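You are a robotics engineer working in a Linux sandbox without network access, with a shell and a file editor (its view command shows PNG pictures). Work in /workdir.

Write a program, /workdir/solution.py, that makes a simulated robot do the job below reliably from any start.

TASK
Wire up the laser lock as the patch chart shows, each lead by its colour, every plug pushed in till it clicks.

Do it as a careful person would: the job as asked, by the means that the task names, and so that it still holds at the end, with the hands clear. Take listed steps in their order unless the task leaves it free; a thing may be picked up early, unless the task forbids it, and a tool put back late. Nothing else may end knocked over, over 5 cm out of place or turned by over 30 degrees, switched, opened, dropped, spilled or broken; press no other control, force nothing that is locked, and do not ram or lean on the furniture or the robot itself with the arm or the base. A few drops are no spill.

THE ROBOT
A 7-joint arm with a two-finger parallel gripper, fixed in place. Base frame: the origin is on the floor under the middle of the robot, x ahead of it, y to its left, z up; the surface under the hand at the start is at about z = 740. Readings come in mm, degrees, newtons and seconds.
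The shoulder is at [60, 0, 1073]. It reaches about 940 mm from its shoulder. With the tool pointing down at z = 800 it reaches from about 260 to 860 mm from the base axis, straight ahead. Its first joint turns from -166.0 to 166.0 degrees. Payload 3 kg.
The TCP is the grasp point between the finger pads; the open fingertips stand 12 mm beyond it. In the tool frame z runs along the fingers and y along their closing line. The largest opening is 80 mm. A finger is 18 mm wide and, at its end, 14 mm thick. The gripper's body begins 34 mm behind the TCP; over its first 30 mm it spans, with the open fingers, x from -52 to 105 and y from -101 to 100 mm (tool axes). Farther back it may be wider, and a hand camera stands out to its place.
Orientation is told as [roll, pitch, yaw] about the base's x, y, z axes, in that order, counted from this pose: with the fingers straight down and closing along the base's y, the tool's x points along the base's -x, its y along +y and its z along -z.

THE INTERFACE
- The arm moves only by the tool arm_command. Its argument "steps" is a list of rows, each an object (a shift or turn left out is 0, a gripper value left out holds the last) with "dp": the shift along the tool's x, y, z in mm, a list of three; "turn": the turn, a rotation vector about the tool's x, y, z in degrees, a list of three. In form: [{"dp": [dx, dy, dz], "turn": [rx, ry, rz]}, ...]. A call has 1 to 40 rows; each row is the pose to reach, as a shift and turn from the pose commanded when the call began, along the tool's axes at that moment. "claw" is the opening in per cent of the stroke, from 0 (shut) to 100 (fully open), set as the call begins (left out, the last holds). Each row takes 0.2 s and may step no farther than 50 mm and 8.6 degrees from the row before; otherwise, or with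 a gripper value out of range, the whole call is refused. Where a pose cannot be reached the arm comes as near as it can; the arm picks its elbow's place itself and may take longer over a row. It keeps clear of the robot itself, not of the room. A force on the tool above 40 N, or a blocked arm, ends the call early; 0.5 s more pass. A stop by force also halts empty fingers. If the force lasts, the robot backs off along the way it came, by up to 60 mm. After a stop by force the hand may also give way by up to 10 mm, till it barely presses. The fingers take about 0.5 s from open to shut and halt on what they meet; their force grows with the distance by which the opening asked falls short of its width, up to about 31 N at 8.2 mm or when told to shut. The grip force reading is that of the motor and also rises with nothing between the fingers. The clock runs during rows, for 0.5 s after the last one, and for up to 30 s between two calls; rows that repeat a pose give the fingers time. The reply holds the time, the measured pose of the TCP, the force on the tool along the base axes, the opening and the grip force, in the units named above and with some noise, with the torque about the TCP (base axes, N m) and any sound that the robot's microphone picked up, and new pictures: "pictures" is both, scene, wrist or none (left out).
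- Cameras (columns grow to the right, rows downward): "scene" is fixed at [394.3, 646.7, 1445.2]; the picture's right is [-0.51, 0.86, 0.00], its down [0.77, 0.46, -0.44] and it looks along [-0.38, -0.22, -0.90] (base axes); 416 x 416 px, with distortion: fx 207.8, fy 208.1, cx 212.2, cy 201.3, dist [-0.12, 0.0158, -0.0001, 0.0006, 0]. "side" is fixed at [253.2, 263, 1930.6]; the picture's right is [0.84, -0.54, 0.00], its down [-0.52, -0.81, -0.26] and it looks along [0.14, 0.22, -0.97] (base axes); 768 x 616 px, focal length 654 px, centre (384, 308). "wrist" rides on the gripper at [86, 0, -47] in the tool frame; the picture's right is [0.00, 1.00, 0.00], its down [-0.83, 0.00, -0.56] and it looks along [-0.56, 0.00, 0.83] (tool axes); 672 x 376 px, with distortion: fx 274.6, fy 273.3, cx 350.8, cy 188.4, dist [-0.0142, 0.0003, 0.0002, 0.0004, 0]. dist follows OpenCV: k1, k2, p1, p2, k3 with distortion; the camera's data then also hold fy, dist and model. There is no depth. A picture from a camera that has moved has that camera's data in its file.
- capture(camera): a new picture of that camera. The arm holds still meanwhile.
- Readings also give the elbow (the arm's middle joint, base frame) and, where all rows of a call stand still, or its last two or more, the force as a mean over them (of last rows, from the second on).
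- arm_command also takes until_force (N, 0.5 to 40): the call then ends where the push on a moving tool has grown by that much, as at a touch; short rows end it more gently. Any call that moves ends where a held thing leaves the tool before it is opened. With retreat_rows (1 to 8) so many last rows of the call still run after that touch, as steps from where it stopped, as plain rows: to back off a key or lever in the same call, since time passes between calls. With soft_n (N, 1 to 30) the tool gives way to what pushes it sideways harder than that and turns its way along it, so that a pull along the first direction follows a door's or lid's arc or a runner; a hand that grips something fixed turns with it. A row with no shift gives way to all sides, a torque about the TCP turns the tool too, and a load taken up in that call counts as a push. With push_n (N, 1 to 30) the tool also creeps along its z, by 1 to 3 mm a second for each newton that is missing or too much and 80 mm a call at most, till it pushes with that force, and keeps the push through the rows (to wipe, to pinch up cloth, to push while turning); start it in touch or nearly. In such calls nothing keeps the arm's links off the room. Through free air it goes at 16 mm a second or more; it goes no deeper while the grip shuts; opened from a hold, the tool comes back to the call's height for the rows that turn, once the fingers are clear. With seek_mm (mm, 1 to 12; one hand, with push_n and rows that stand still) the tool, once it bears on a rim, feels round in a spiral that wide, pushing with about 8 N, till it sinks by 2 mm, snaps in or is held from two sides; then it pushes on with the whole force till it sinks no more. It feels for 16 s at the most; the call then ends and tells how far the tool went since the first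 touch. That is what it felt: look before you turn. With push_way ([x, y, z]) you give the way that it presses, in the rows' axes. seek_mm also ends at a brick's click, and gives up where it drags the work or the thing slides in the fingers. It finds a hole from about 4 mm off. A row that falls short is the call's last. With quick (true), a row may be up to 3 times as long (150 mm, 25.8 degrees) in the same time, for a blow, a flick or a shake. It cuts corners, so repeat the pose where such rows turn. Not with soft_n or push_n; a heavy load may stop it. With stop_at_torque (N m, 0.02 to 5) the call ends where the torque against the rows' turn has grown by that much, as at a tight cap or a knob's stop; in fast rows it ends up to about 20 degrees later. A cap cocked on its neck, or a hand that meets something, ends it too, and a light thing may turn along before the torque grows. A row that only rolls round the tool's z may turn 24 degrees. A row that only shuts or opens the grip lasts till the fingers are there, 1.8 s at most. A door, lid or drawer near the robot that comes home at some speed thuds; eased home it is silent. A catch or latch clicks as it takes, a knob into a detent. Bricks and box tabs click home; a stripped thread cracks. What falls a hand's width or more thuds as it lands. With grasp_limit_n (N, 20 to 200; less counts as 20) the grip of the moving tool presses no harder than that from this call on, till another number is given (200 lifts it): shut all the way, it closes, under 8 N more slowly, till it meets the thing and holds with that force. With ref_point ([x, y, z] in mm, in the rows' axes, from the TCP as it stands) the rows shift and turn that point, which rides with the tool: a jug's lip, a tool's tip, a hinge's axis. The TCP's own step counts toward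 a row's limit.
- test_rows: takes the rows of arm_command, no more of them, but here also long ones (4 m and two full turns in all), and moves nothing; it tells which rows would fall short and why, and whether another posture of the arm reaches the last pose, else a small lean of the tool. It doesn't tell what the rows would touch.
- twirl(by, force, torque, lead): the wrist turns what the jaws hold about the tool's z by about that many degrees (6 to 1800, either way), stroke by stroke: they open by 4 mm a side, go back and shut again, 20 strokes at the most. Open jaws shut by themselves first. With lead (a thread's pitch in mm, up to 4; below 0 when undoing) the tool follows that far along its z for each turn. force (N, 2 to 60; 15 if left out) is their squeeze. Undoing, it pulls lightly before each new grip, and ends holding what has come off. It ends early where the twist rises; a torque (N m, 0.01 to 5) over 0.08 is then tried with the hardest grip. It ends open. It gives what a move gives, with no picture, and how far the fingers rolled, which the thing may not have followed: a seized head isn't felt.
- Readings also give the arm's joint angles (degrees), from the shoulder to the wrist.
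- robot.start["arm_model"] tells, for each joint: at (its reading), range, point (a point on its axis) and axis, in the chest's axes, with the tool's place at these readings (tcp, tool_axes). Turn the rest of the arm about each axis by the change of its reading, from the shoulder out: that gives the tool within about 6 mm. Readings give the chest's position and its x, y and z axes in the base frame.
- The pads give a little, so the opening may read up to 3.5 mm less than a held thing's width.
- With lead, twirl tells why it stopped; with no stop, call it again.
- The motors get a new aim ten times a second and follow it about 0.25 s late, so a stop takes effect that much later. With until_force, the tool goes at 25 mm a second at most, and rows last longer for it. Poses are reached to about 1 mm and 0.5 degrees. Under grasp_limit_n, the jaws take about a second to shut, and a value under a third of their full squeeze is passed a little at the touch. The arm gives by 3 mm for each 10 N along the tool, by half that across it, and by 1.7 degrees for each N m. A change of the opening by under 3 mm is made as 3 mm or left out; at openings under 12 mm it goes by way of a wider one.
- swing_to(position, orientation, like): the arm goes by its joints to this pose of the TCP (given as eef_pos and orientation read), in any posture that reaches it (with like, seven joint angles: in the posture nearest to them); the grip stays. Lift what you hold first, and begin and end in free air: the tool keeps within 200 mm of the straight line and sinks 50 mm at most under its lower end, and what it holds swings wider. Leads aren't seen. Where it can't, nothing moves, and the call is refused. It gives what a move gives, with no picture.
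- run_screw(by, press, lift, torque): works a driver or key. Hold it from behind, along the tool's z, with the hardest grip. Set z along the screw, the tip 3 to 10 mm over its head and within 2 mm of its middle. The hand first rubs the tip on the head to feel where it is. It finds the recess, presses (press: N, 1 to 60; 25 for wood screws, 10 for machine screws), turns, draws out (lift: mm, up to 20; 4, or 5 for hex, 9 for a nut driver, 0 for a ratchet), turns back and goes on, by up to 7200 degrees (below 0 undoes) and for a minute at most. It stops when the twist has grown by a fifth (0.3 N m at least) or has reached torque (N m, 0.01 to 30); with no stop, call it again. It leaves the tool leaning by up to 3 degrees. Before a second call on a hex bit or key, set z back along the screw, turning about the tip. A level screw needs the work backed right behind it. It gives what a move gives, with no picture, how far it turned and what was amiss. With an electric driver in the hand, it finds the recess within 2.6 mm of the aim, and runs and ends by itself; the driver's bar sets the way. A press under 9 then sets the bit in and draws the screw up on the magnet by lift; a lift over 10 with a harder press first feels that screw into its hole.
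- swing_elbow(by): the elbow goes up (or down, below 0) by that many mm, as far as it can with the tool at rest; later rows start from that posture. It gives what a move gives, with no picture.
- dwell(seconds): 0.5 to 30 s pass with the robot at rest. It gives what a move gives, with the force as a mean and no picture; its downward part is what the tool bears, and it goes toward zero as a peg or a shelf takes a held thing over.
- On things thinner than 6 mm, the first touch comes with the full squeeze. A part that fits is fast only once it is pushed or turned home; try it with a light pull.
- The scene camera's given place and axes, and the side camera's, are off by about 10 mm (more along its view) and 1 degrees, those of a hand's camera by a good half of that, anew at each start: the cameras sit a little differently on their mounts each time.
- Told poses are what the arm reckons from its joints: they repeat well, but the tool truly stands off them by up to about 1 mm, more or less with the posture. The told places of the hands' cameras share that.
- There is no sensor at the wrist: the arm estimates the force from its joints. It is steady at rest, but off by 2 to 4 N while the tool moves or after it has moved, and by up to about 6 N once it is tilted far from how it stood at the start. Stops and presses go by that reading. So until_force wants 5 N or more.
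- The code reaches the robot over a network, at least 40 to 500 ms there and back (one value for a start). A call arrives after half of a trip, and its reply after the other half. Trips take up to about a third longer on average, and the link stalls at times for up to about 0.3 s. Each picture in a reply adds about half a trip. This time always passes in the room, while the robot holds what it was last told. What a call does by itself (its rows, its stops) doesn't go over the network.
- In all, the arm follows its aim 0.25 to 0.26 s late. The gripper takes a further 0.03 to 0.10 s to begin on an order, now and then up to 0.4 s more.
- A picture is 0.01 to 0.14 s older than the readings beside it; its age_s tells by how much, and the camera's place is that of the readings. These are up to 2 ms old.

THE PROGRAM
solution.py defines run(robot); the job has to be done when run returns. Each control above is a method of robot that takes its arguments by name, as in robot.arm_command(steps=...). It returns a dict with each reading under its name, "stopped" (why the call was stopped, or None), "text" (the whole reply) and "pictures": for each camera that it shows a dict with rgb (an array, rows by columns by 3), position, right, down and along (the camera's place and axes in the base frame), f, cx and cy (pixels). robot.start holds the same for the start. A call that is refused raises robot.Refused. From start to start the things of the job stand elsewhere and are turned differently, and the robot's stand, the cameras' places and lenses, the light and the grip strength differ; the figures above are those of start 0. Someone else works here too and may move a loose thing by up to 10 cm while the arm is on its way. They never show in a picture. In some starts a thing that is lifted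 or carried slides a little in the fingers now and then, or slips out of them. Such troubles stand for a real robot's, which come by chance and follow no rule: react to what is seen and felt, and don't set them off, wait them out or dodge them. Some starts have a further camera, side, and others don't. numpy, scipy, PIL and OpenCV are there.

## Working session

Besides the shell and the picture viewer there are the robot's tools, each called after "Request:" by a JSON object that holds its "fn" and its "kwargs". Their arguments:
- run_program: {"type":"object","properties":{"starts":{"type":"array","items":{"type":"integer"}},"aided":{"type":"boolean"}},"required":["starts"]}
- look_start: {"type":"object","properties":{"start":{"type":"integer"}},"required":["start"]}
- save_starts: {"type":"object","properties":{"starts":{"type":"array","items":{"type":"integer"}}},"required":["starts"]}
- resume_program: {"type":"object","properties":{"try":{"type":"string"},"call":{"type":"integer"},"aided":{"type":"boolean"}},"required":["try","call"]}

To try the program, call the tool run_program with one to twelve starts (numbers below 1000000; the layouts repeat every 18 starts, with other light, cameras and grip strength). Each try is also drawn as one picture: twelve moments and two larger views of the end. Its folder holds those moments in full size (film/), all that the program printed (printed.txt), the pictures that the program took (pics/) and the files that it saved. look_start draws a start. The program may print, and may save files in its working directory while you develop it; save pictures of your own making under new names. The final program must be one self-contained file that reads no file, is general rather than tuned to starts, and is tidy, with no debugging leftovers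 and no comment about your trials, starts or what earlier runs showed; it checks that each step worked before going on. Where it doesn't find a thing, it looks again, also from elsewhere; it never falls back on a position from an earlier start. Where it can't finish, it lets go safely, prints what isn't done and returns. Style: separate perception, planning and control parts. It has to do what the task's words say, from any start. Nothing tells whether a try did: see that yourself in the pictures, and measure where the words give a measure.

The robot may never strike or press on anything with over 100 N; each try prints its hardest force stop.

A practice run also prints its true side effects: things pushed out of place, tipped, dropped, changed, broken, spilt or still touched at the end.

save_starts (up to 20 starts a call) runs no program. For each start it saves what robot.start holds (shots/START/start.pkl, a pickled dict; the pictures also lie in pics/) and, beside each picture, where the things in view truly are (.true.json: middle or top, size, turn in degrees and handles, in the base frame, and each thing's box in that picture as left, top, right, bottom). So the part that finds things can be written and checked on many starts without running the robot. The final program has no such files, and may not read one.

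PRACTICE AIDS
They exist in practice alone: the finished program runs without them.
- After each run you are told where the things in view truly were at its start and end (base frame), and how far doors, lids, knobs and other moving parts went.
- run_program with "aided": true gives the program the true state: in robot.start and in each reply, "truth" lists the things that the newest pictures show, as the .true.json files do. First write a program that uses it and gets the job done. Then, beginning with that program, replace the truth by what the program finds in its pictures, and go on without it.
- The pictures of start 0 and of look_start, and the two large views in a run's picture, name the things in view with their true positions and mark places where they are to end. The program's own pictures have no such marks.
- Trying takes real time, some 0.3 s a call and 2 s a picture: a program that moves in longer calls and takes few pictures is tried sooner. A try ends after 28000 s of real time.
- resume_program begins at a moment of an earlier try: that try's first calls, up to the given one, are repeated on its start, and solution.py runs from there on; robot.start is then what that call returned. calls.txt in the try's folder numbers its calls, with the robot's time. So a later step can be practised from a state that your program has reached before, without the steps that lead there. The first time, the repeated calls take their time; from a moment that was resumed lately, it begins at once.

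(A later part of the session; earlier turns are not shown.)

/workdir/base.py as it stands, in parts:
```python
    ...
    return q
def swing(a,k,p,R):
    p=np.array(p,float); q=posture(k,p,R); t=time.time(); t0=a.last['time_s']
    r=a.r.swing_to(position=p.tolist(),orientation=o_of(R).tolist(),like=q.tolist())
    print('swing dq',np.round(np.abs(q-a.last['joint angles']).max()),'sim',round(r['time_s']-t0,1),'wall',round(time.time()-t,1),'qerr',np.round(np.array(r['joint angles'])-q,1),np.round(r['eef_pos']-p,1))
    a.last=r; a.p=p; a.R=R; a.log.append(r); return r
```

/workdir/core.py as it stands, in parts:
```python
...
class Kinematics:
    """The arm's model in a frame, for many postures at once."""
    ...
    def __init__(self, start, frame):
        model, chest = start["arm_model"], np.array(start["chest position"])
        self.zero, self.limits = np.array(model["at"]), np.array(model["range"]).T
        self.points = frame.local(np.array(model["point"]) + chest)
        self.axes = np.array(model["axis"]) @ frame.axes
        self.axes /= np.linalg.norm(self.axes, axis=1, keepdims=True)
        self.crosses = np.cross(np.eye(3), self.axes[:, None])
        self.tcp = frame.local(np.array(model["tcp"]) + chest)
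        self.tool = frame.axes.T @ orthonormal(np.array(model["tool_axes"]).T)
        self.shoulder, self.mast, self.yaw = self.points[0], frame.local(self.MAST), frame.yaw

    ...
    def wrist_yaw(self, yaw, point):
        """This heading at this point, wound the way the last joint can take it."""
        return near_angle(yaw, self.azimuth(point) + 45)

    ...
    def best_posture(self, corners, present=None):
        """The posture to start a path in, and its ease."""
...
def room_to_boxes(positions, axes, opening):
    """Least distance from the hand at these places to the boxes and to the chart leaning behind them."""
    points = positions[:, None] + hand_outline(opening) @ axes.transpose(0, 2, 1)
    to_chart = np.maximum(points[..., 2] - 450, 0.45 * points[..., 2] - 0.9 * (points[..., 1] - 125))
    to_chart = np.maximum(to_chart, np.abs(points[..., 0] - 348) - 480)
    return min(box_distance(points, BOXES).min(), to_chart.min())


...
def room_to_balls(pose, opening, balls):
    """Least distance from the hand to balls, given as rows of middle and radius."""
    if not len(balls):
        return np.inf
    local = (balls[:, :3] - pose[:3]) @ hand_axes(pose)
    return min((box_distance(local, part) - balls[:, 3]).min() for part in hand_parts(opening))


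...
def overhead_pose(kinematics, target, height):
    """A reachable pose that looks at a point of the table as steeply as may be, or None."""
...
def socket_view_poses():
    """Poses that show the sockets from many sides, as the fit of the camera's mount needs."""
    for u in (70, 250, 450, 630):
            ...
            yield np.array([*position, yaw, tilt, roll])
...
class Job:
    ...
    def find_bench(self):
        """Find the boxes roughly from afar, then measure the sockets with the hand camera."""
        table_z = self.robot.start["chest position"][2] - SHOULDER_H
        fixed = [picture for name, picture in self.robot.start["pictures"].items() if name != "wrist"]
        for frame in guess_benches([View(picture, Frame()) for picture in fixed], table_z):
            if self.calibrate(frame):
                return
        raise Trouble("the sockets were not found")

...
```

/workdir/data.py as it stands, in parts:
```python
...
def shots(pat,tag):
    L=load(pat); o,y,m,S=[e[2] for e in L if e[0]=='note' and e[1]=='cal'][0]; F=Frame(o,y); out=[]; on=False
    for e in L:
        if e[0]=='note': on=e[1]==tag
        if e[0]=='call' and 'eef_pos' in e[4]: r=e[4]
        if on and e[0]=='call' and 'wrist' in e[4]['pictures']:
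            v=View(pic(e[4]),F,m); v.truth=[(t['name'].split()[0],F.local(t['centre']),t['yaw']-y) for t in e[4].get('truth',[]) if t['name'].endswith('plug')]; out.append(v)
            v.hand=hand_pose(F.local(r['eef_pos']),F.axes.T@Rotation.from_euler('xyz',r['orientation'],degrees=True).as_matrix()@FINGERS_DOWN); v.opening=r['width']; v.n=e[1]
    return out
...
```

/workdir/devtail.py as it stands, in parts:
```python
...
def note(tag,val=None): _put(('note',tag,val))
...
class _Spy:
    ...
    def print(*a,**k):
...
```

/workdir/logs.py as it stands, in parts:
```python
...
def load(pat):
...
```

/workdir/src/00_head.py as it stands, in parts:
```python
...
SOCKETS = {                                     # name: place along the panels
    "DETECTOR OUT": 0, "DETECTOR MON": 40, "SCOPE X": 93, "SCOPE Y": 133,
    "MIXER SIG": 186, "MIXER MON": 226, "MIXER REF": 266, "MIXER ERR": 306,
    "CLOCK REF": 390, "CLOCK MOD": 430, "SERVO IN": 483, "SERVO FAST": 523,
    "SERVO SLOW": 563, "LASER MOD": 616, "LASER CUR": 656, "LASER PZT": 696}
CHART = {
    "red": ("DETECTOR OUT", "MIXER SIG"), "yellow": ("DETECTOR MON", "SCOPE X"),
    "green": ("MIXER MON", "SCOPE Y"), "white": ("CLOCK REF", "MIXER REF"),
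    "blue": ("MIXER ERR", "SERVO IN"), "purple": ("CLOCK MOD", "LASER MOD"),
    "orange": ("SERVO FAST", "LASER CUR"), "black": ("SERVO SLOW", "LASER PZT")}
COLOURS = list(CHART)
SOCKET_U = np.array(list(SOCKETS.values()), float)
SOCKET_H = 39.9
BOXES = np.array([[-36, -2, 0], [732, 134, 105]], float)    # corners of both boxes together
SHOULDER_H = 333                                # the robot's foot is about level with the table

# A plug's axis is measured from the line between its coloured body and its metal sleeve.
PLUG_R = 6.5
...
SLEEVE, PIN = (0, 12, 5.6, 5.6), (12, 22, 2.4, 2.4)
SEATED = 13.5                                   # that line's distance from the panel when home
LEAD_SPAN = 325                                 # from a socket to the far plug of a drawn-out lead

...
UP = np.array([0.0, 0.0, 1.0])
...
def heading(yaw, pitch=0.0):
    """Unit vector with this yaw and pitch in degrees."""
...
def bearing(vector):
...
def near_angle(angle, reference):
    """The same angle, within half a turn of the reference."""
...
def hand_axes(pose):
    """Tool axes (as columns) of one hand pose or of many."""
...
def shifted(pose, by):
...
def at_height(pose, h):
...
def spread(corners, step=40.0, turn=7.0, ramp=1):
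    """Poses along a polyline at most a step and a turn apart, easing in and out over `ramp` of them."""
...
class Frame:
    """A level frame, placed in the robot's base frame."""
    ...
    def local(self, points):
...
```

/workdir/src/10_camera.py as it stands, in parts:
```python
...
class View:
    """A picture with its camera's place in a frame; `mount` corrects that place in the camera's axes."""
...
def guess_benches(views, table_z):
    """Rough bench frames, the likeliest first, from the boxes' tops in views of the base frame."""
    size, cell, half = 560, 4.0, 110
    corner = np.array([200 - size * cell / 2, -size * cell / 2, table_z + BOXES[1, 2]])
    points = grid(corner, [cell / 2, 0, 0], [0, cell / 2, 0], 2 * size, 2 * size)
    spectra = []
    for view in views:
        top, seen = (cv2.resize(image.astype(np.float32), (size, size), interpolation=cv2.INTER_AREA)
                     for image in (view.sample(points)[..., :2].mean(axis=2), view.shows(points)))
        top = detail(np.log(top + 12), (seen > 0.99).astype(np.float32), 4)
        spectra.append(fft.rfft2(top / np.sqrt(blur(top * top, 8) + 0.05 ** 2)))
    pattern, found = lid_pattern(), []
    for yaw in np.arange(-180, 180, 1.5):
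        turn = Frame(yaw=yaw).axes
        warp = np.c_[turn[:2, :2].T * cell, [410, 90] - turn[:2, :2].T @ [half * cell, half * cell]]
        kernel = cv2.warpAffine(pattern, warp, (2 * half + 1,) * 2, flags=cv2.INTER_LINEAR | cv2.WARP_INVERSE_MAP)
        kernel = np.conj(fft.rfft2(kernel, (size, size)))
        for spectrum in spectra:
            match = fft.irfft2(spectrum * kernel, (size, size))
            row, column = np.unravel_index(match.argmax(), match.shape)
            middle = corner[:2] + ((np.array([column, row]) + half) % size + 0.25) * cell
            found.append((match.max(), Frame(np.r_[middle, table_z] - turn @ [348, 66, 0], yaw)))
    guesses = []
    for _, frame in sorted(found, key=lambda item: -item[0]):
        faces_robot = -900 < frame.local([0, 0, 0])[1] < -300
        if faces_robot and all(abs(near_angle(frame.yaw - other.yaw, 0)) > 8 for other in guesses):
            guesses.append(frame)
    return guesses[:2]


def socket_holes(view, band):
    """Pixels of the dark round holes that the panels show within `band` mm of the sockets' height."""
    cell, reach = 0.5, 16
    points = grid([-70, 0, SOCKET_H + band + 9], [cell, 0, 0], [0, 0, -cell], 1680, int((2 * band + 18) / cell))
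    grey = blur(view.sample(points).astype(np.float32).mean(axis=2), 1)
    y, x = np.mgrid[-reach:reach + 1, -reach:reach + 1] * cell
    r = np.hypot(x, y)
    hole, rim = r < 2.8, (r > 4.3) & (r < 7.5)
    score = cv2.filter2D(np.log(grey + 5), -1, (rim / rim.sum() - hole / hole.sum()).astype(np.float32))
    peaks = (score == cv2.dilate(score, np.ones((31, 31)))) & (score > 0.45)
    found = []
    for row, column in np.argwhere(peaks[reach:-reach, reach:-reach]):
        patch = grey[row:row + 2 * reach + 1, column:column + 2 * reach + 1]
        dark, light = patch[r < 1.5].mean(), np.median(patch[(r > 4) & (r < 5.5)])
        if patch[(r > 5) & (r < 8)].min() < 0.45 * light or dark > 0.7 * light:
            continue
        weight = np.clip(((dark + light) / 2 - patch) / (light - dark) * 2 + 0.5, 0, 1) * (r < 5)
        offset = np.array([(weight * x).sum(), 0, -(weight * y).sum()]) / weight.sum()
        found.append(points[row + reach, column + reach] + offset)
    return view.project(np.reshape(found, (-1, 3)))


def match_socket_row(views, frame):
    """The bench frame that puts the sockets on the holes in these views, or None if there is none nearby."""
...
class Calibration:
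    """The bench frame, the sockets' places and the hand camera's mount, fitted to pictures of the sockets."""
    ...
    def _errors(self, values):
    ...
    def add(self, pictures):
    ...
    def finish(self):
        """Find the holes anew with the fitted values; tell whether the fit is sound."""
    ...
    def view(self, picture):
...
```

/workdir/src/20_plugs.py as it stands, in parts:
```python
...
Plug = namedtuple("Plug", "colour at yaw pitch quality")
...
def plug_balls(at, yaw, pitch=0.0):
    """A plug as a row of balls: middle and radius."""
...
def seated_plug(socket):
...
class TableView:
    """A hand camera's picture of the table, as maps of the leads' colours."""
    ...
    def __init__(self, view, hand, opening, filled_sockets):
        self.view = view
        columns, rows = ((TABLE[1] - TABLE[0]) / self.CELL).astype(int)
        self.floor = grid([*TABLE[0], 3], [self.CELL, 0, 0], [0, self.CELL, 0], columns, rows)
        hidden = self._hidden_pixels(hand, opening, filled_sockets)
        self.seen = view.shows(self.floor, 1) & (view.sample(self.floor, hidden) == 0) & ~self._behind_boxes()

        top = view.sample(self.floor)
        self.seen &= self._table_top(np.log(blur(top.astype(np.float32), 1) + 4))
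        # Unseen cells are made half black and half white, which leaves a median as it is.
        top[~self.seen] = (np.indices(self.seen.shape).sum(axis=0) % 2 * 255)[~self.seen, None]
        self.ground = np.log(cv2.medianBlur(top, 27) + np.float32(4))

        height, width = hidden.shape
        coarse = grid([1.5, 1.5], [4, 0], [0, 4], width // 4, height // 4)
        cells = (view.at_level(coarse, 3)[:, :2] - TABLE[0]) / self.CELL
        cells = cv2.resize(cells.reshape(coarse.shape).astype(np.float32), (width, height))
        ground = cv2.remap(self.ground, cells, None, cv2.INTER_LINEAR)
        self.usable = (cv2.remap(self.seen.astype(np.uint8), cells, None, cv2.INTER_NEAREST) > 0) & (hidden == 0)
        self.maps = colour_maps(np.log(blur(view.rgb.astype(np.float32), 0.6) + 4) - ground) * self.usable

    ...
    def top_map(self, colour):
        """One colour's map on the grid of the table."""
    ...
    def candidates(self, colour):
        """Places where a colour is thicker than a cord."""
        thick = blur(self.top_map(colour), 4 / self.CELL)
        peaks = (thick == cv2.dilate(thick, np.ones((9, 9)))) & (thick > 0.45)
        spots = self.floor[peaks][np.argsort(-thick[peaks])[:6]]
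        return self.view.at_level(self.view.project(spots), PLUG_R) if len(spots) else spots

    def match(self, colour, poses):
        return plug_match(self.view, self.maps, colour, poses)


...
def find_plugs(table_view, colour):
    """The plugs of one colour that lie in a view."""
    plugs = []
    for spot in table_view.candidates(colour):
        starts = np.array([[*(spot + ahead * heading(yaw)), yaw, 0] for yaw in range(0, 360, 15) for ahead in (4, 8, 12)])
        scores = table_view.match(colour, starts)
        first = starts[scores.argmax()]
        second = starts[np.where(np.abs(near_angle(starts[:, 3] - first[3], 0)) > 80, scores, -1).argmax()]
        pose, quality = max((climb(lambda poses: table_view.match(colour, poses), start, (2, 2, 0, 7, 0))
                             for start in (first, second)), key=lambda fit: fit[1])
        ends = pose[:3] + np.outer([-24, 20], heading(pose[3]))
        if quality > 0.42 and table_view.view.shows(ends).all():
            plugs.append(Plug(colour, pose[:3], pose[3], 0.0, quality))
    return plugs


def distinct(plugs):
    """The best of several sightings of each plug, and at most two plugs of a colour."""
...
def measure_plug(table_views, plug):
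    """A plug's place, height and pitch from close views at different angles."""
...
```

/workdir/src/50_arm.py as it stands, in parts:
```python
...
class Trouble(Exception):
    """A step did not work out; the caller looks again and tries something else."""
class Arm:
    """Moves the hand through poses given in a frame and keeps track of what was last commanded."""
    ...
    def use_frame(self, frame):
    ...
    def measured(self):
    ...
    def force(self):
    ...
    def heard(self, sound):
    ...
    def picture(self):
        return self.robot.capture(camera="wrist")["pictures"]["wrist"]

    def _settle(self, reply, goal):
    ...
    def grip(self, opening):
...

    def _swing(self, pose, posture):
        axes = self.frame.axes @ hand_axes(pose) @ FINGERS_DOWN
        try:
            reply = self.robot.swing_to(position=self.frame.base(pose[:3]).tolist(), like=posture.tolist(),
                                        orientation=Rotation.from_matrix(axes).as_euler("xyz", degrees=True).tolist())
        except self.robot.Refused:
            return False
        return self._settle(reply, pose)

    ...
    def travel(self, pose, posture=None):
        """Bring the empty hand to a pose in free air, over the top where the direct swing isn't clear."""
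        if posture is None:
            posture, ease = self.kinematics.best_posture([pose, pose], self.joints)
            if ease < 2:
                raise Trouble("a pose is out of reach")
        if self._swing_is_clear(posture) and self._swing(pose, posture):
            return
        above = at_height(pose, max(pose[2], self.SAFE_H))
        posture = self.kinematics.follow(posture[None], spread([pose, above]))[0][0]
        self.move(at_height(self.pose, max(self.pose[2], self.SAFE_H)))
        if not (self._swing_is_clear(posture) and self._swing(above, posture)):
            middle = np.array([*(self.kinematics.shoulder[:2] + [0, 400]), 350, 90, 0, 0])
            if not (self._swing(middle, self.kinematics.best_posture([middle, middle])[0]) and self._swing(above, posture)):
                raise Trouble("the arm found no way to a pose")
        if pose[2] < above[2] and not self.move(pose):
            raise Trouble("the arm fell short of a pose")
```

View /workdir/v/a.png

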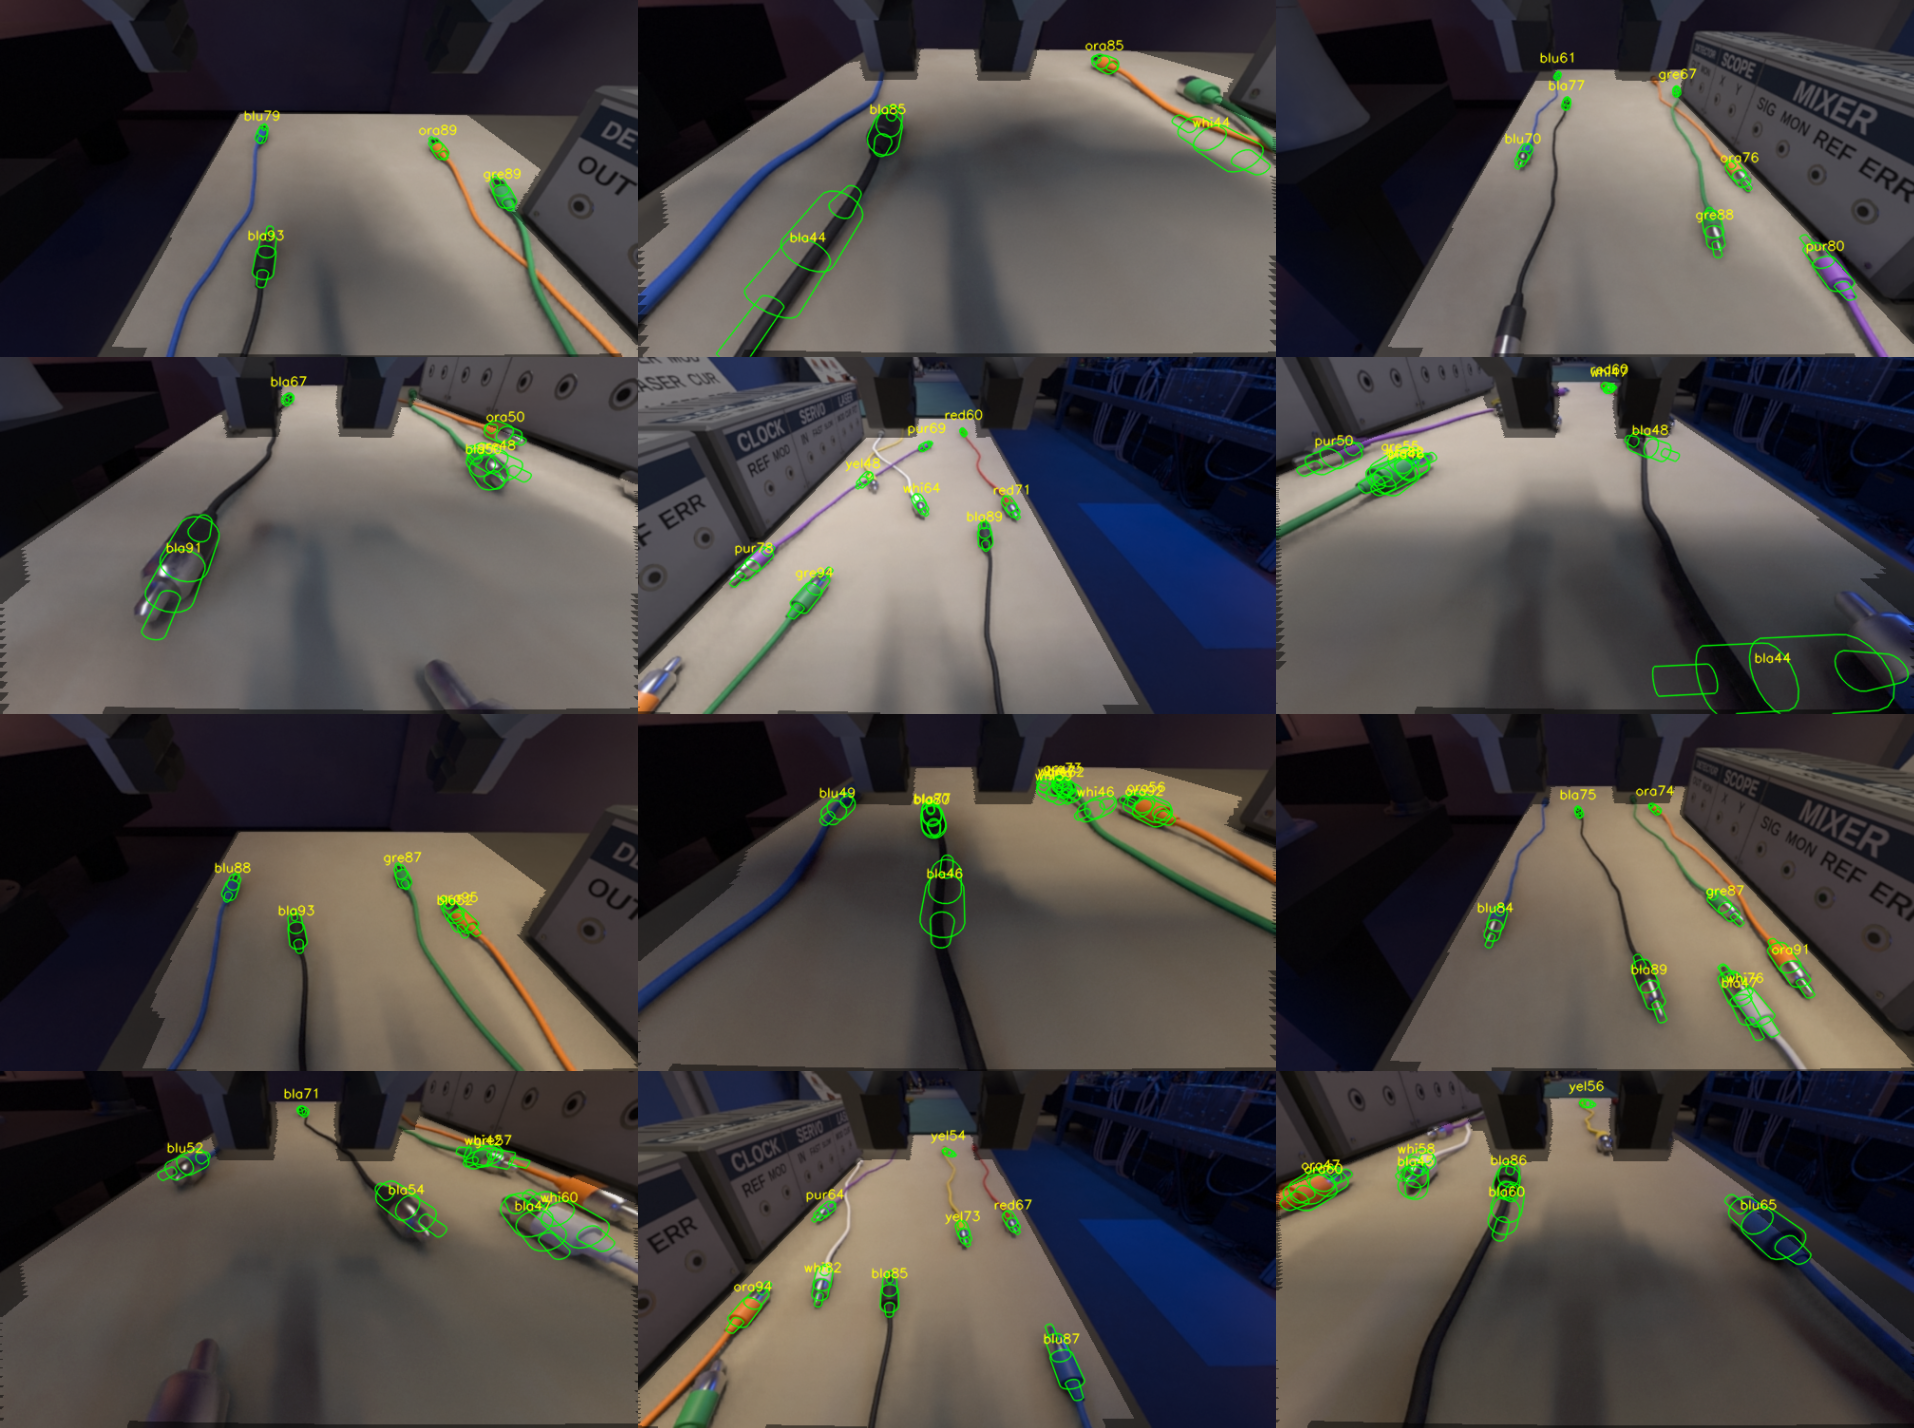

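```bash
cd /workdir && python3 - <<'E'
s=open('src/20_plugs.py').read()
s=s.replace('''        spots = self.floor[peaks][np.argsort(-thick[peaks])[:6]]
''','''        peaks &= np.linalg.norm(self.floor[..., :2] - self.view.eye[:2], axis=2) < 1.75 * self.view.eye[2]
        spots = self.floor[peaks][np.argsort(-thick[peaks])[:6]]
''').replace("Places where a colour is thicker than a cord.","Places, not seen too much aslant, where a colour is thicker than a cord.")
s=s.replace("quality > 0.42","quality > 0.5")
s=s.replace("self.usable = (cv2","self.usable = (cv2")
s=s.replace('''    def match(self''','''    def cord(self, colour):
        """Points of the table that a lead covers."""
        return self.floor[self.top_map(colour) > 0.6][:, :2]

    def match(self''')
open('src/20_plugs.py','w').write(s)
s=open('src/10_camera.py').read()
s=s.replace('''"""Rough bench frames, the likeliest first, from the boxes' tops in views of the base frame."""''','''"""Rough bench frames with their scores, the best first, from the boxes' tops in views of the base frame."""''')
s=s[:s.index("    guesses = []")]+'''    guesses = []
    for score, frame in sorted(found, key=lambda item: -item[0]):
        u, v, _ = frame.local([0, 0, 0])
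        in_reach = -250 < u < 950 and -900 < v < -350
        if in_reach and all(abs(near_angle(frame.yaw - other.yaw, 0)) > 8 for _, other in guesses):
            guesses.append((score, frame))
    return guesses[:2]
'''+s[s.index("\n\ndef socket_holes"):]
open('src/10_camera.py','w').write(s)
s=open('src/00_head.py').read()
s=s.replace("SEATED = 13.5 ","SEATED = 12.5 ").replace("LEAD_SPAN = 325 ","LEAD_SPAN = 330 ")
s=s.replace("COLOURS = list(CHART)\n","COLOURS = list(CHART)\nPAIRS = {colour: [list(SOCKETS).index(name) for name in names] for colour, names in CHART.items()}\n")
open('src/00_head.py','w').write(s)
s=open('src/50_arm.py').read()
s=s.replace('''        return self.robot.capture(camera="wrist")["pictures"]["wrist"]
''','''        """A picture from the hand camera, once the hand has come to rest."""
        self.move(self.pose, pictures="wrist")
        return self.reply["pictures"]["wrist"]
''').replace("def _swing(","def swing(").replace("self._swing(","self.swing(")
open('src/50_arm.py','w').write(s)
E
cat > src/40_plan.py <<'E'
# ======================================================================================
# Planning: grasps, carries and rakes
# ======================================================================================

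# The hand holds a plug leaning forward, so that its body clears the boxes when the plug goes in,
# and with the very tips of its fingers, so that they pass over cords that lie beside the plug.
GRIP_TILT, GRIP_BACK, GRIP_RISE = 21.0, 10.5, 10.4      # the TCP lies behind and over the plug's origin
GRIP_OPENING = 21.0
HANG_H = 410.0                                          # at this height the far plug hangs free
MIN_EASE = 5.0

Carry = namedtuple("Carry", "plug socket grasp path posture cost far_plug")
Rake = namedtuple("Rake", "plug opening start stroke posture cost")


def fingertip_drop(tilt):
    """How far the fingers' lowest edge lies under the TCP."""
    return 12 * np.cos(np.radians(tilt)) + 9 * np.sin(np.radians(tilt))


def grip_pose(at, yaw, pitch=0.0):
    """The hand's pose when it holds a plug that lies so."""
    position = at - GRIP_BACK * heading(yaw, pitch) + GRIP_RISE * heading(yaw, pitch + 90)
    position[2] = max(position[2], fingertip_drop(GRIP_TILT + pitch) + 1.5)
    return np.array([*position, yaw, GRIP_TILT + pitch, 0])


def socket_pose(socket, short=0.0):
    """The hand's pose when its plug is `short` mm from home in a socket."""
    return grip_pose(seated_plug(socket) + [0, -short, 0.6], 90.0)


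def entry_path(socket):
    """From over the cords in front of a socket to just before it."""
    before = socket_pose(socket, 18)
    return [shifted(before, [0, -22, 38]), shifted(before, [0, -3, 14]), before]


def hover_poses(grasp):
    """Two poses over a grasp from which the hand camera sees the plug well."""
    return [at_height(shifted(grasp, -20 * heading(grasp[3])), 140), at_height(grasp, 58)]


class Planner:
    """Chooses the next move from the plugs and cords that lie on the table and the sockets that are filled."""

    def __init__(self, kinematics, sockets):
        self.kinematics, self.sockets = kinematics, sockets
        self.plugs, self.cords, self.filled = [], {}, set()
        self.setbacks = []                      # what was tried, on which colour, and where

    def note_setback(self, what, plug):
        self.setbacks.append((what, plug.colour, plug.at))

    def _setbacks(self, what, plug):
        return sum(kind == what and colour == plug.colour and np.linalg.norm(at - plug.at) < 30
                   for kind, colour, at in self.setbacks)

    def filled_of(self, colour):
        return [socket for socket in PAIRS[colour] if socket in self.filled]

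    def _obstacles(self, plug, filled):
        """All other plugs as balls, with the first stretch of cord of those that are in."""
        balls = [plug_balls(other.at, other.yaw, other.pitch) for other in self.plugs
                 if other.colour != plug.colour or np.linalg.norm(other.at - plug.at) > 25]
        for socket in self.sockets[sorted(filled)]:
            balls += [plug_balls(seated_plug(socket), 90), [[*(socket - [0, 42, 1]), 2]]]
        return np.vstack(balls + [np.zeros((0, 4))])

    def grasp(self, plug, filled=None):
        """The pose that takes this plug without touching anything else, or None."""
        balls = self._obstacles(plug, self.filled if filled is None else filled)
        for twist in (0, -6, 6, -12, 12):
            pose = grip_pose(plug.at, self.kinematics.wrist_yaw(plug.yaw, plug.at), plug.pitch)
            pose[3] += twist
            if room_to_boxes(pose[None, :3], hand_axes([pose]), GRIP_OPENING) > 4 and all(
                    room_to_balls(shifted(pose, rise * UP), GRIP_OPENING, balls) > 0.5 for rise in (0, 15, 30)):
                return pose
        return None

    def _feasible(self, grasp, path):
        """The posture for taking a plug and carrying it along a path, and a cost for its lack of ease."""
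        poses = spread([grasp, *path])
        if room_to_boxes(poses[:, :3], hand_axes(poses), 13) < 2.5:
            return None, np.inf
        posture, ease = self.kinematics.best_posture([*hover_poses(grasp), grasp, *path])
        return (posture, max(0, 15 - ease) / 8) if ease > MIN_EASE else (None, np.inf)

    def second_path(self, grasp, socket):
        """A low carry that turns the lead into a loop in front of the panel."""
        lifted = np.array([*grasp[:2], 85, grasp[3], 12, 0])
        out = np.array([grasp[0], min(grasp[1], -125), *lifted[2:]])
        facing = np.array([self.sockets[socket, 0], -125, 90, 90, 12, 0])
        return [shifted(grasp, 25 * UP), lifted, out, facing, *entry_path(self.sockets[socket])]

    def first_path(self, grasp, socket, landing):
        """Lift the lead till it hangs, set its far plug down at the landing and draw it out to the socket."""
        entry = entry_path(self.sockets[socket])
        line = np.r_[entry[0][:2] - landing[:2], 0]
        length, yaw = np.linalg.norm(line), near_angle(bearing(line), 90)
        path = [shifted(grasp, 25 * UP), np.array([grasp[0], min(grasp[1], -130), HANG_H, grasp[3], 6, 0])]
        for along, h, facing, tilt in ((53, HANG_H, 0, 6), (53, 355, 0, 6), (110, 335, 0, 6), (180, 300, 0, 6),
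                                       (255, 250, 0, 8), (300, 190, 0.3, 10), (length, 135, 0.85, 15)):
            spot = landing + line * min(1, along / length)
            path.append(np.array([*spot[:2], h, yaw + facing * (90 - yaw), tilt, 0]))
        return path + entry

    def _crowding(self, spot, colour):
        """How much a plug that ends near this spot stands to be hemmed in by other leads."""
        plugs = sum(np.exp(-np.sum(((other.at - spot)[:2] / [70, 48]) ** 2)) for other in self.plugs if other.colour != colour)
        cords = sum(min(1, np.exp(-np.sum(((points - spot[:2]) / [40, 25]) ** 2, axis=1)).sum() / 60)
                    for other, points in self.cords.items() if other != colour)
        return 3 * plugs + 0.7 * cords

    def _landings(self, colour, sockets):
        """Ways to lay a lead out from one of these sockets: cost, socket, landing and far plug, cheapest first."""
        ways = []
        for socket in sockets:
            other = sum(PAIRS[colour]) - socket
            for side in (-1, 1):
                for lane in (190, 205, 220):
                    landing = self.sockets[socket] * [1, 0, 0] + [side * np.sqrt(350 ** 2 - lane ** 2), -lane, 0]
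                    spot = landing + [-side * 12, 15, PLUG_R]
                    if not -195 < landing[0] < 880:
                        continue
                    far = Plug(colour, spot, self.kinematics.wrist_yaw(90 - side * 108, spot), 0.0, 1.0)
                    grasps = [grip_pose(spot, far.yaw + twist) for twist in (0, -side * 20)]
                    costs = [self._feasible(grasp, self.second_path(grasp, other))[1] for grasp in grasps]
                    crossed = side * (other - socket) < 0
                    ways.append((costs[0] + min(costs[1], 2) + self._crowding(spot, colour) + 1.2 * crossed
                                 + abs(lane - 205) / 60, socket, landing, far))
        return sorted((way for way in ways if np.isfinite(way[0])), key=lambda way: way[0])

    def first_carry(self, plug, grasp, sockets):
        """The best way to put this plug into one of these sockets with the far plug left easy to take, or None."""
        best = None
        for cost, socket, landing, far in self._landings(plug.colour, sockets):
            cost += self._setbacks("landing", far)
            if best is None or cost < best.cost:
                path = self.first_path(grasp, socket, landing)
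                posture, strain = self._feasible(grasp, path)
                if posture is not None and (best is None or cost + strain < best.cost):
                    best = Carry(plug, socket, grasp, path, posture, cost + strain, far)
        return best

    def second_carry(self, plug):
        """The way to put a half-plugged lead's loose plug in, or None."""
        socket, = set(PAIRS[plug.colour]) - self.filled
        grasp = self.grasp(plug)
        if grasp is None or self._setbacks("grasp", plug) > 1:
            return None
        path = self.second_path(grasp, socket)
        posture, cost = self._feasible(grasp, path)
        return None if posture is None else Carry(plug, socket, grasp, path, posture, cost, None)

    def _takeable(self, colour, filled):
        """The plugs of a loose lead that the hand can take and lift, with their grasps."""
        found = []
        for plug in self.plugs:
            grasp = self.grasp(plug, filled) if plug.colour == colour and self._setbacks("grasp", plug) < 2 else None
            if grasp is not None and self._feasible(grasp, [at_height(grasp, 250)])[0] is not None:
                found.append((plug, grasp))
        return found

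    def _under_loop(self, plug, colour):
        low, high = sorted(self.sockets[PAIRS[colour], 0])
        return low - 50 < plug.at[0] < high + 50 and plug.at[1] > -155

    def next_lead(self):
        """The next move with the loose leads: a Carry, a Rake or None."""
        loose = [colour for colour in COLOURS if not self.filled_of(colour)]
        takeable = {colour: self._takeable(colour, self.filled) for colour in loose}
        rake = self.best_rake([colour for colour in loose if not takeable[colour]])
        if rake is not None:
            return rake
        options = []
        for colour in loose:
            filled = self.filled | set(PAIRS[colour])
            shut_in = [other for other in loose if other != colour and takeable[other] and not any(
                self.grasp(plug, filled) is not None and not self._under_loop(plug, colour) for plug, _ in takeable[other])]
            for plug, grasp in takeable[colour]:
                outermost = -min(other.at[1] for other, _ in takeable[colour])
                cost = 10 * len(shut_in) + outermost / 80 + 2 * self._setbacks("grasp", plug) + 3 * (1 - plug.quality)
                options.append((cost, plug, grasp, shut_in))
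        best = None
        for cost, plug, grasp, shut_in in sorted(options, key=lambda option: option[0]):
            if best is None or cost + 1 < best[0]:
                carry = self.first_carry(plug, grasp, PAIRS[plug.colour])
                if carry is not None and (best is None or cost + carry.cost < best[0]):
                    best = (cost + carry.cost, carry, shut_in)
        if best is None:
            return self.best_rake(loose)
        return self.best_rake(best[2]) or best[1]

    def best_rake(self, colours):
        rakes = [self.rake(plug) for plug in self.plugs if plug.colour in colours and self._setbacks("rake", plug) < 3]
        return min((rake for rake in rakes if rake is not None), key=lambda rake: rake.cost, default=None)

    def _hooks(self, plug):
        """Ways to set a fingertip down between the panel and a plug's boot: cost, opening and pose."""
        balls = self._obstacles(plug, self.filled)
        across = heading(near_angle(2 * (plug.yaw + 90), 180) / 2)      # square to the plug, toward the panel
        for opening, lean, gap, tilt, cost in ((0, 0, 6, 20, 0), (0, 0, 5, 26, 0.3), (78, 15, 5, 26, 0.6),
                                               (78, -15, 5, 26, 0.6), (78, 15, 2, 26, 1.5), (78, -15, 2, 26, 1.5)):
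            for square in (1, 0) if opening == 0 else (0,):
                pose = np.array([0, 0, 0, 90 + lean + square * np.clip(bearing(across) - 90, -35, 35), tilt, 0])
                finger = np.array([9, -np.sign(lean) * 47, 12])
                hook = plug.at - (31 if opening == 0 else 24) * heading(plug.yaw) + gap * across
                pose[:3] = np.r_[hook[:2], 3.0] - hand_axes(pose) @ finger
                if room_to_boxes(pose[None, :3], hand_axes([pose]), opening) > 1 and all(
                        room_to_balls(shifted(pose, rise * UP), opening, balls) > 0 for rise in (0, 15, 30)):
                    yield cost, opening, pose
                    break

    def rake(self, plug):
        """The best stroke that draws a plug away from the panel into the open, or None."""
        if abs(heading(plug.yaw)[0]) < 0.45 or plug.at[1] < -200:
            return None
        others = np.array([other.at for other in self.plugs if other.colour != plug.colour]).reshape(-1, 3)
        strokes = []
        for lane in (140, 165, 190, 215):
            for slant in (-0.3, 0, 0.3):
                shift = (lane + plug.at[1]) * np.array([slant, -1, 0])
                if shift[1] > -30 or not -200 < plug.at[0] + shift[0] < 880:
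                    continue
                swept = plug.at - 10 * heading(plug.yaw) + np.linspace(0.1, 1, 12)[:, None] * shift
                hit = np.exp(-np.sum(((others[:, None] - swept)[..., :2] / [45, 20]) ** 2, axis=2)).max(axis=1).sum()
                strokes.append((2 * hit + self._crowding(plug.at + shift, plug.colour) + abs(lane - 190) / 40
                                + abs(slant), shift))
        for cost, opening, start in self._hooks(plug):
            for stroke_cost, shift in sorted(strokes, key=lambda stroke: stroke[0])[:3]:
                level = np.r_[start[:2], start[2] - fingertip_drop(start[4]) + fingertip_drop(15), start[3], 15, 0]
                stroke = [shifted(level, shift * min(1, 45 / -shift[1])), shifted(level, shift)]
                posture, ease = self.kinematics.best_posture([*hover_poses(start), start, *stroke, at_height(stroke[1], 100)])
                if ease > MIN_EASE:
                    unreachable = self.kinematics.wrist_yaw(plug.yaw, plug.at) - self.kinematics.azimuth(plug.at) < -70
                    cost += stroke_cost + 2 * self._setbacks("rake", plug) + 3 * unreachable
                    return Rake(plug, opening, start, stroke, posture, cost)
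        return None


E
cat > src/60_job.py <<'E'
# ======================================================================================
# Control: the job
# ======================================================================================

class Job:
    """Looks, plans and acts, one plug at a time, till every socket is filled."""

    ROUNDS = 70

    def __init__(self, robot):
        self.robot, self.arm = robot, Arm(robot)
        self.calibration = self.planner = None
        self.far_plug = None                    # where the loose plug of a half-plugged lead should lie

    # ---- finding the boxes

    def find_bench(self):
        """Find the boxes roughly from afar, then measure the sockets with the hand camera."""
        table_z = self.robot.start["chest position"][2] - SHOULDER_H
        fixed = [name for name in self.robot.start["pictures"] if name != "wrist"]
        pictures = [self.robot.start["pictures"][name] for name in fixed]
        for azimuth, margin in ((None, 0.1), (45, 0.08), (0, 0.06), (90, 0.04), (-45, 0.02), (135, 0), (-90, 0)):
            if azimuth is not None:
                self.arm.use_frame(Frame())
                pose = np.array([*(self.arm.kinematics.shoulder + 430 * heading(azimuth) + 150 * UP), azimuth, -5, 0])
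                self.arm.swing(pose, self.arm.kinematics.best_posture([pose, pose])[0])
                pictures = [self.arm.picture()] + [self.robot.capture(camera=name)["pictures"][name] for name in fixed]
            guesses = guess_benches([View(picture, Frame()) for picture in pictures], table_z)
            sure = guesses and guesses[0][0] > max([0.3] + [score + margin for score, _ in guesses[1:]])
            if sure and self.calibrate(guesses[0][1]):
                self.planner = Planner(self.arm.kinematics, self.calibration.sockets)
                return
        raise Trouble("the sockets were not found")

    def pictures_from(self, poses):
        """Pictures from those of these poses that the arm can take."""
        for pose in poses:
            try:
                self.arm.travel(np.array(pose, float))
            except Trouble:
                continue
            yield self.arm.picture()

    def calibrate(self, frame):
        self.arm.use_frame(frame)
        pictures = list(self.pictures_from([u, -130, 180, 90, 0, 0] for u in (170, 500)))
        frame = match_socket_row([View(picture, frame) for picture in pictures], frame)
        if frame is None:
            return False
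        self.calibration = Calibration(frame)
        self.calibration.add(pictures)
        self.arm.use_frame(self.calibration.frame)
        for picture in self.pictures_from(socket_view_poses()):
            self.calibration.add([picture])
        sound = self.calibration.finish()
        self.arm.use_frame(self.calibration.frame)
        return sound

    # ---- looking at the leads

    def table_view(self, picture):
        return TableView(self.calibration.view(picture), self.arm.measured(), self.arm.width,
                         self.calibration.sockets[sorted(self.planner.filled)])

    def loose_colours(self):
        return [colour for colour in COLOURS if len(self.planner.filled_of(colour)) < 2]

    def survey(self, spots, height=290):
        """Look down on these spots of the table and note the plugs and cords there."""
        if self.arm.opening < 70:
            self.arm.move(self.arm.pose, opening=80)
        poses = [overhead_pose(self.arm.kinematics, np.array([*spot, 0.0]), height) for spot in spots]
        views = [self.table_view(picture) for picture in self.pictures_from(pose for pose in poses if pose is not None)]
        self.planner.plugs = distinct([plug for view in views for colour in self.loose_colours()
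                                       for plug in find_plugs(view, colour)])
        self.planner.cords = {colour: np.unique(np.vstack([view.cord(colour) for view in views] + [np.zeros((0, 2))]), axis=0)
                              for colour in COLOURS}

    def survey_table(self, again):
        """Look over the whole table; when looking again, from other places."""
        places = (-20, 340, 700) if not again else np.array([-90, 170, 440, 720]) + (again * 37) % 90
        places = sorted(places, reverse=bool(self.arm.pose[0] > 340))
        self.survey([(u, -105 - 25 * (again % 3)) for u in places])

    def close_in(self, plug, replan):
        """From over a plug, measure it and its neighbours anew and bring the hand down to just over it."""
        high = self.table_view(self.arm.picture())
        near = distinct([found for colour in self.loose_colours() for found in find_plugs(high, colour)])
        seen = [found for found in near if found.colour == plug.colour and np.linalg.norm(found.at - plug.at) < 25
                and abs(near_angle(found.yaw - plug.yaw, 0)) < 35]
        if not seen:
            raise Trouble(f"the {plug.colour} plug is not where it was")
        self.planner.plugs = near + [old for old in self.planner.plugs if all(
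            new.colour != old.colour or np.linalg.norm(new.at - old.at) > 25 for new in near)]
        pose = replan(seen[0])
        if pose is None:
            raise Trouble(f"no room for the hand at the {plug.colour} plug")
        pose[3] = near_angle(pose[3], self.arm.pose[3])
        return high, seen[0], pose

    # ---- handling plugs

    def pick(self, carry):
        """Take a plug from the table."""
        arm, planner = self.arm, self.planner
        planner.note_setback("grasp", carry.plug)
        arm.travel(hover_poses(carry.grasp)[0], carry.posture)
        high, plug, grasp = self.close_in(carry.plug, planner.grasp)
        arm.move(at_height(grasp, 130), opening=GRIP_OPENING)
        if not arm.move(hover_poses(grasp)[1], rest=1, pictures="wrist"):
            raise Trouble("the hand met something on its way down")
        plug = measure_plug([high, self.table_view(arm.reply["pictures"]["wrist"])], plug)
        print("  measured", plug.colour, plug.at.round(1), round(plug.yaw), round(plug.pitch, 1), round(plug.quality, 2))
        if plug.quality < 0.4:
            raise Trouble(f"the {plug.colour} plug has moved or is covered")
        if abs(plug.at[2] - PLUG_R) < 1.5 and abs(plug.pitch) < 4:
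            plug = plug._replace(at=np.r_[plug.at[:2], PLUG_R], pitch=0.0)
        grasp = planner.grasp(plug)
        if grasp is None:
            raise Trouble(f"no room for the hand at the {plug.colour} plug")
        grasp[3] = near_angle(grasp[3], arm.pose[3])
        arm.move(shifted(grasp, 16 * UP))
        if not arm.move(grasp, step=3, until_force=10) and arm.pose[2] > grasp[2] + 1.5:
            raise Trouble("the fingers came down on something")
        arm.grip(0)
        print("  gripped", arm.width, (arm.measured() - grasp).round(1), arm.force.round(1))
        if not 10 < arm.width < 13.6:
            raise Trouble(f"the fingers did not close on the {plug.colour} plug alone")
        planner.setbacks.pop()

    def carry_along(self, *corners, **options):
        if not self.arm.move(*corners, **options) or self.arm.width < 9:
            raise Trouble("the plug slipped or the carry was stopped: " + str(self.arm.reply["stopped"] or self.arm.reply["text"][:200]))

    def push_in(self, socket):
        """Push the held plug into a socket till it clicks, trying a little higher and lower; tell whether it did."""
        arm, place = self.arm, self.calibration.sockets[socket]
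        for side, rise in ((0, 0), (0, 2), (0, -2), (0, 4), (0, -4)):
            before = shifted(socket_pose(place, 16), [side, 0, rise])
            self.carry_along(before, rest=1, pictures="wrist")
            arm.move(shifted(before, [0, 21.5, 0]), step=2, until_force=24)
            print("  push", socket, rise, arm.reply.get("heard"), (arm.measured() - socket_pose(place))[:3].round(1), arm.force.round(1), arm.width)
            if arm.heard("snap"):
                return True
            self.carry_along(shifted(arm.pose, [0, before[1] - arm.pose[1], 0]), step=8)
        return False

    def let_go(self):
        """Open the fingers a little and take the hand straight up."""
        arm = self.arm
        arm.grip(max(GRIP_OPENING + 2, arm.width + 6) if arm.width < 70 else 80)
        back = [0, -12, 0] if arm.pose[1] > -60 else [0, 0, 0]
        if arm.pose[2] < 150:
            arm.move(shifted(arm.pose, 22 * UP + np.multiply(back, 0.5)), at_height(shifted(arm.pose, back), 150))

    def put_down(self, carry):
        """Lay a plug that would not go in back on the table, so that it can be taken anew."""
        arm = self.arm
        if carry.far_plug is None:
            self.carry_along(*carry.path[::-1], shifted(carry.grasp, UP), step=25)
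            return
        onward = np.sign(arm.pose[0] - carry.far_plug.at[0])
        spot = grip_pose(np.array([arm.pose[0] + 80 * onward, -185, PLUG_R + 3]), 90 - 75 * onward)
        self.carry_along(carry.path[-3], at_height(arm.pose, 150), at_height(spot, 150), shifted(spot, 20 * UP), step=25)
        arm.move(spot, step=4, until_force=8)

    def plug_in(self, carry):
        """Carry the held plug to its socket and push it home."""
        if carry.far_plug is None:
            self.carry_along(*carry.path, step=25)
        else:
            self.carry_along(*carry.path[:2], step=25, ramp=4)
            self.carry_along(carry.path[2], step=30, ramp=6, rest=6)
            self.carry_along(*carry.path[3:], step=18, ramp=2)
        if not self.push_in(carry.socket):
            self.put_down(carry)
            raise Trouble(f"the {carry.plug.colour} plug did not click in")
        self.planner.filled.add(carry.socket)
        self.far_plug = carry.far_plug
        print(f"{carry.plug.colour} plug clicked into {list(SOCKETS)[carry.socket]}", self.arm.reply["time_s"])
        self.let_go()

    def lay_anew(self, colour):
        """Pull a half-plugged lead out again and lay it so that its loose plug lands somewhere better."""
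        arm, planner = self.arm, self.planner
        socket, = planner.filled_of(colour)
        place = self.calibration.sockets[socket]
        if self.far_plug is not None:
            planner.note_setback("landing", self.far_plug)
        drawn = socket_pose(place, 22)
        carry = planner.first_carry(Plug(colour, seated_plug(place), 90.0, 0.0, 1.0), drawn, PAIRS[colour])
        if carry is None:
            raise Trouble(f"no other way to lay the {colour} lead")
        home = shifted(socket_pose(place), -0.6 * UP)
        arm.travel(hover_poses(drawn)[0], carry.posture)
        arm.move(shifted(home, [0, -6, 30]), opening=GRIP_OPENING)
        if not arm.move(home, step=4, until_force=10):
            raise Trouble("the fingers came down on something")
        arm.grip(0)
        planner.filled.discard(socket)
        if not 10 < arm.width < 13.6:
            raise Trouble(f"the {colour} plug was not in its socket")
        arm.move(shifted(home, [0, -22, 0]), step=2)
        print("  pulled", arm.reply.get("heard"), arm.width, arm.reply["stopped"])
        self.plug_in(carry)

    def rake(self, rake):
        """Draw a plug away from the panel with a fingertip."""
        arm, planner = self.arm, self.planner
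        planner.note_setback("rake", rake.plug)
        arm.travel(hover_poses(rake.start)[0], rake.posture)
        _, plug, _ = self.close_in(rake.plug, lambda seen: rake.start.copy())
        rake = planner.rake(plug)
        if rake is None:
            raise Trouble(f"no room for a finger behind the {plug.colour} plug")
        arm.move(at_height(rake.start, 130), opening=rake.opening)
        arm.move(shifted(rake.start, 16 * UP), step=25)
        arm.move(rake.start, step=3, until_force=8)
        print("  rake", plug.colour, plug.at.round(), round(plug.yaw), rake.opening, rake.start.round(), rake.stroke[1].round(), (arm.measured() - rake.start)[:3].round(1), arm.force.round(1))
        stuck = max(0.0, arm.pose[2] - rake.start[2])
        arm.move(*[shifted(pose, stuck * UP) for pose in rake.stroke], step=5, turn=2, until_force=12)
        arm.move(shifted(arm.pose, [0, 6, 0]), shifted(arm.pose, [0, 14, 25]), at_height(arm.pose, 150))

    # ---- the whole

    def finish_lead(self, colour):
        """Put the second plug of a lead in."""
        spots = [] if self.far_plug is None else [(self.far_plug.at[0], -150)]
        for again in range(-len(spots), 2):
            self.survey(spots) if again < 0 else self.survey_table(again)
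            loose = [plug for plug in self.planner.plugs if plug.colour == colour]
            if loose:
                break
        print("  far plug", None if self.far_plug is None else self.far_plug.at.round(), [(p.at.round(), round(p.yaw), round(p.quality, 2)) for p in loose])
        carry = self.planner.second_carry(loose[0]) if loose else None
        if carry is None:
            self.lay_anew(colour)
        else:
            self.pick(carry)
            self.plug_in(carry)

    def start_lead(self, again):
        """Put the first plug of a loose lead in, or make room for that."""
        self.survey_table(again)
        move = self.planner.next_lead()
        note("plan", (self.planner.plugs, move, set(self.planner.filled)))
        if move is None:
            raise Trouble("no plug can be taken")
        if isinstance(move, Rake):
            self.rake(move)
        else:
            self.pick(move)
            self.plug_in(move)

    def wire(self):
        failures = 0
        for _ in range(self.ROUNDS):
            if len(self.planner.filled) == len(SOCKETS) or failures > 7:
                break
            half = [colour for colour in COLOURS if len(self.planner.filled_of(colour)) == 1]
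            try:
                self.finish_lead(half[0]) if half else self.start_lead(failures)
                failures = 0
            except Trouble as trouble:
                print(f"trying again: {trouble}", self.arm.reply["time_s"])
                failures += 1
                self.let_go()


def run(robot):
    job = Job(robot)
    job.find_bench()
    c = job.calibration
    note('cal', (c.frame.origin, c.frame.yaw, c.mount, c.sockets))
    print('cal', c.frame.origin.round(1), np.percentile(np.abs(c._errors(c.values)[:-13]), [50, 95]).round(2))
    job.wire()
    job.survey_table(0)
    print("filled", len(job.planner.filled))
E
sed -i 's/^TAIL=4/TAIL=1/' devtail.py; ./build.sh; cat > t13.py <<'E'
from data import *
import time
for st in (112,116,120,122,124,125):
    L=load(f'010_start{st}'); o,y,m,S=[e[2] for e in L if e[0]=='note' and e[1]=='cal'][0]
    P=Planner(Kinematics(L[0][1],Frame(o,y)),S); V=[TableView(v,v.hand,v.opening,[]) for v in shots(f'010_start{st}','survey')]
    P.plugs=distinct([p for v in V for c in COLOURS for p in find_plugs(v,c)]); P.cords={c:np.vstack([v.cord(c) for v in V]) for c in COLOURS}
    out=[];t=time.time()
    for _ in range(16):
        m=P.next_lead()
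        if m is None: break
        if isinstance(m,Rake):
            out.append(f'rake {m.plug.colour}{m.plug.at[:2].round().astype(int).tolist()} o{m.opening}'); sh=m.stroke[1][:3]-m.start[:3]; sh[2]=0
            P.plugs=[p if p is not m.plug else p._replace(at=p.at+sh,yaw=p.yaw-25*np.sign(heading(p.yaw)[0])) for p in P.plugs]
        else:
            out.append(f'{m.plug.colour}>{m.socket}@{m.far_plug.at[0]:.0f} c{m.cost:.1f}'); P.filled|=set(PAIRS[m.plug.colour]); P.plugs=[p for p in P.plugs if p.colour!=m.plug.colour]; P.cords.pop(m.plug.colour)
    print(st,len(P.filled),round(time.time()-t,1),'; '.join(out))
E
python3 t13.py
```

```text
112 14 14.3 rake yellow[480, -75] o0; rake orange[-140, -23] o0; rake green[288, -76] o0; white>8@108 c1.1; purple>9@712 c1.3; blue>7@588 c1.2; red>4@-74 c1.6; black>15@424 c1.3; orange>14@384 c0.4; yellow>2@-179 c1.0; rake green[288, -165] o78
116 16 6.6 rake yellow[812, -15] o0; rake green[35, -88] o0; white>6@548 c0.8; orange>14@374 c1.1; blue>7@588 c1.1; green>5@-46 c0.3; purple>13@334 c0.5; black>15@414 c0.9; red>4@-74 c0.9; yellow>2@375 c4.1
120 14 24.5 rake black[-90, -84] o0; rake green[-136, 7] o78; rake orange[-26, -25] o78; rake white[463, -58] o0; rake purple[751, -75] o0; white>6@526 c0.7; purple>9@690 c1.5; black>12@281 c2.5; yellow>2@375 c2.4; orange>14@384 c0.1; green>3@415 c0.5; rake red[473, -107] o0; red>4@458 c1.2
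122 14 6.8 rake orange[-94, -77] o0; rake white[397, -39] o0; rake purple[308, -67] o0; black>12@845 c0.5; orange>11@805 c0.9; yellow>2@-167 c1.5; red>4@-86 c1.0; rake white[428, -140] o0; purple>9@701 c0.0; white>6@548 c0.3; blue>7@578 c0.0
124 14 12.0 rake purple[804, -68] o78; rake white[320, -71] o0; rake orange[-55, -40] o78; green>5@508 c2.5; white>8@118 c0.2; yellow>2@-167 c1.6; orange>14@384 c1.0; black>15@414 c0.7; blue>10@211 c0.9; red>4@-86 c0.0
125 14 5.8 rake orange[23, -46] o0; rake yellow[727, -38] o0; black>12@835 c0.4; white>8@118 c0.7; purple>13@334 c1.6; orange>11@805 c0.7; blue>10@211 c0.0; red>4@-74 c0.9; yellow>2@375 c4.6
```

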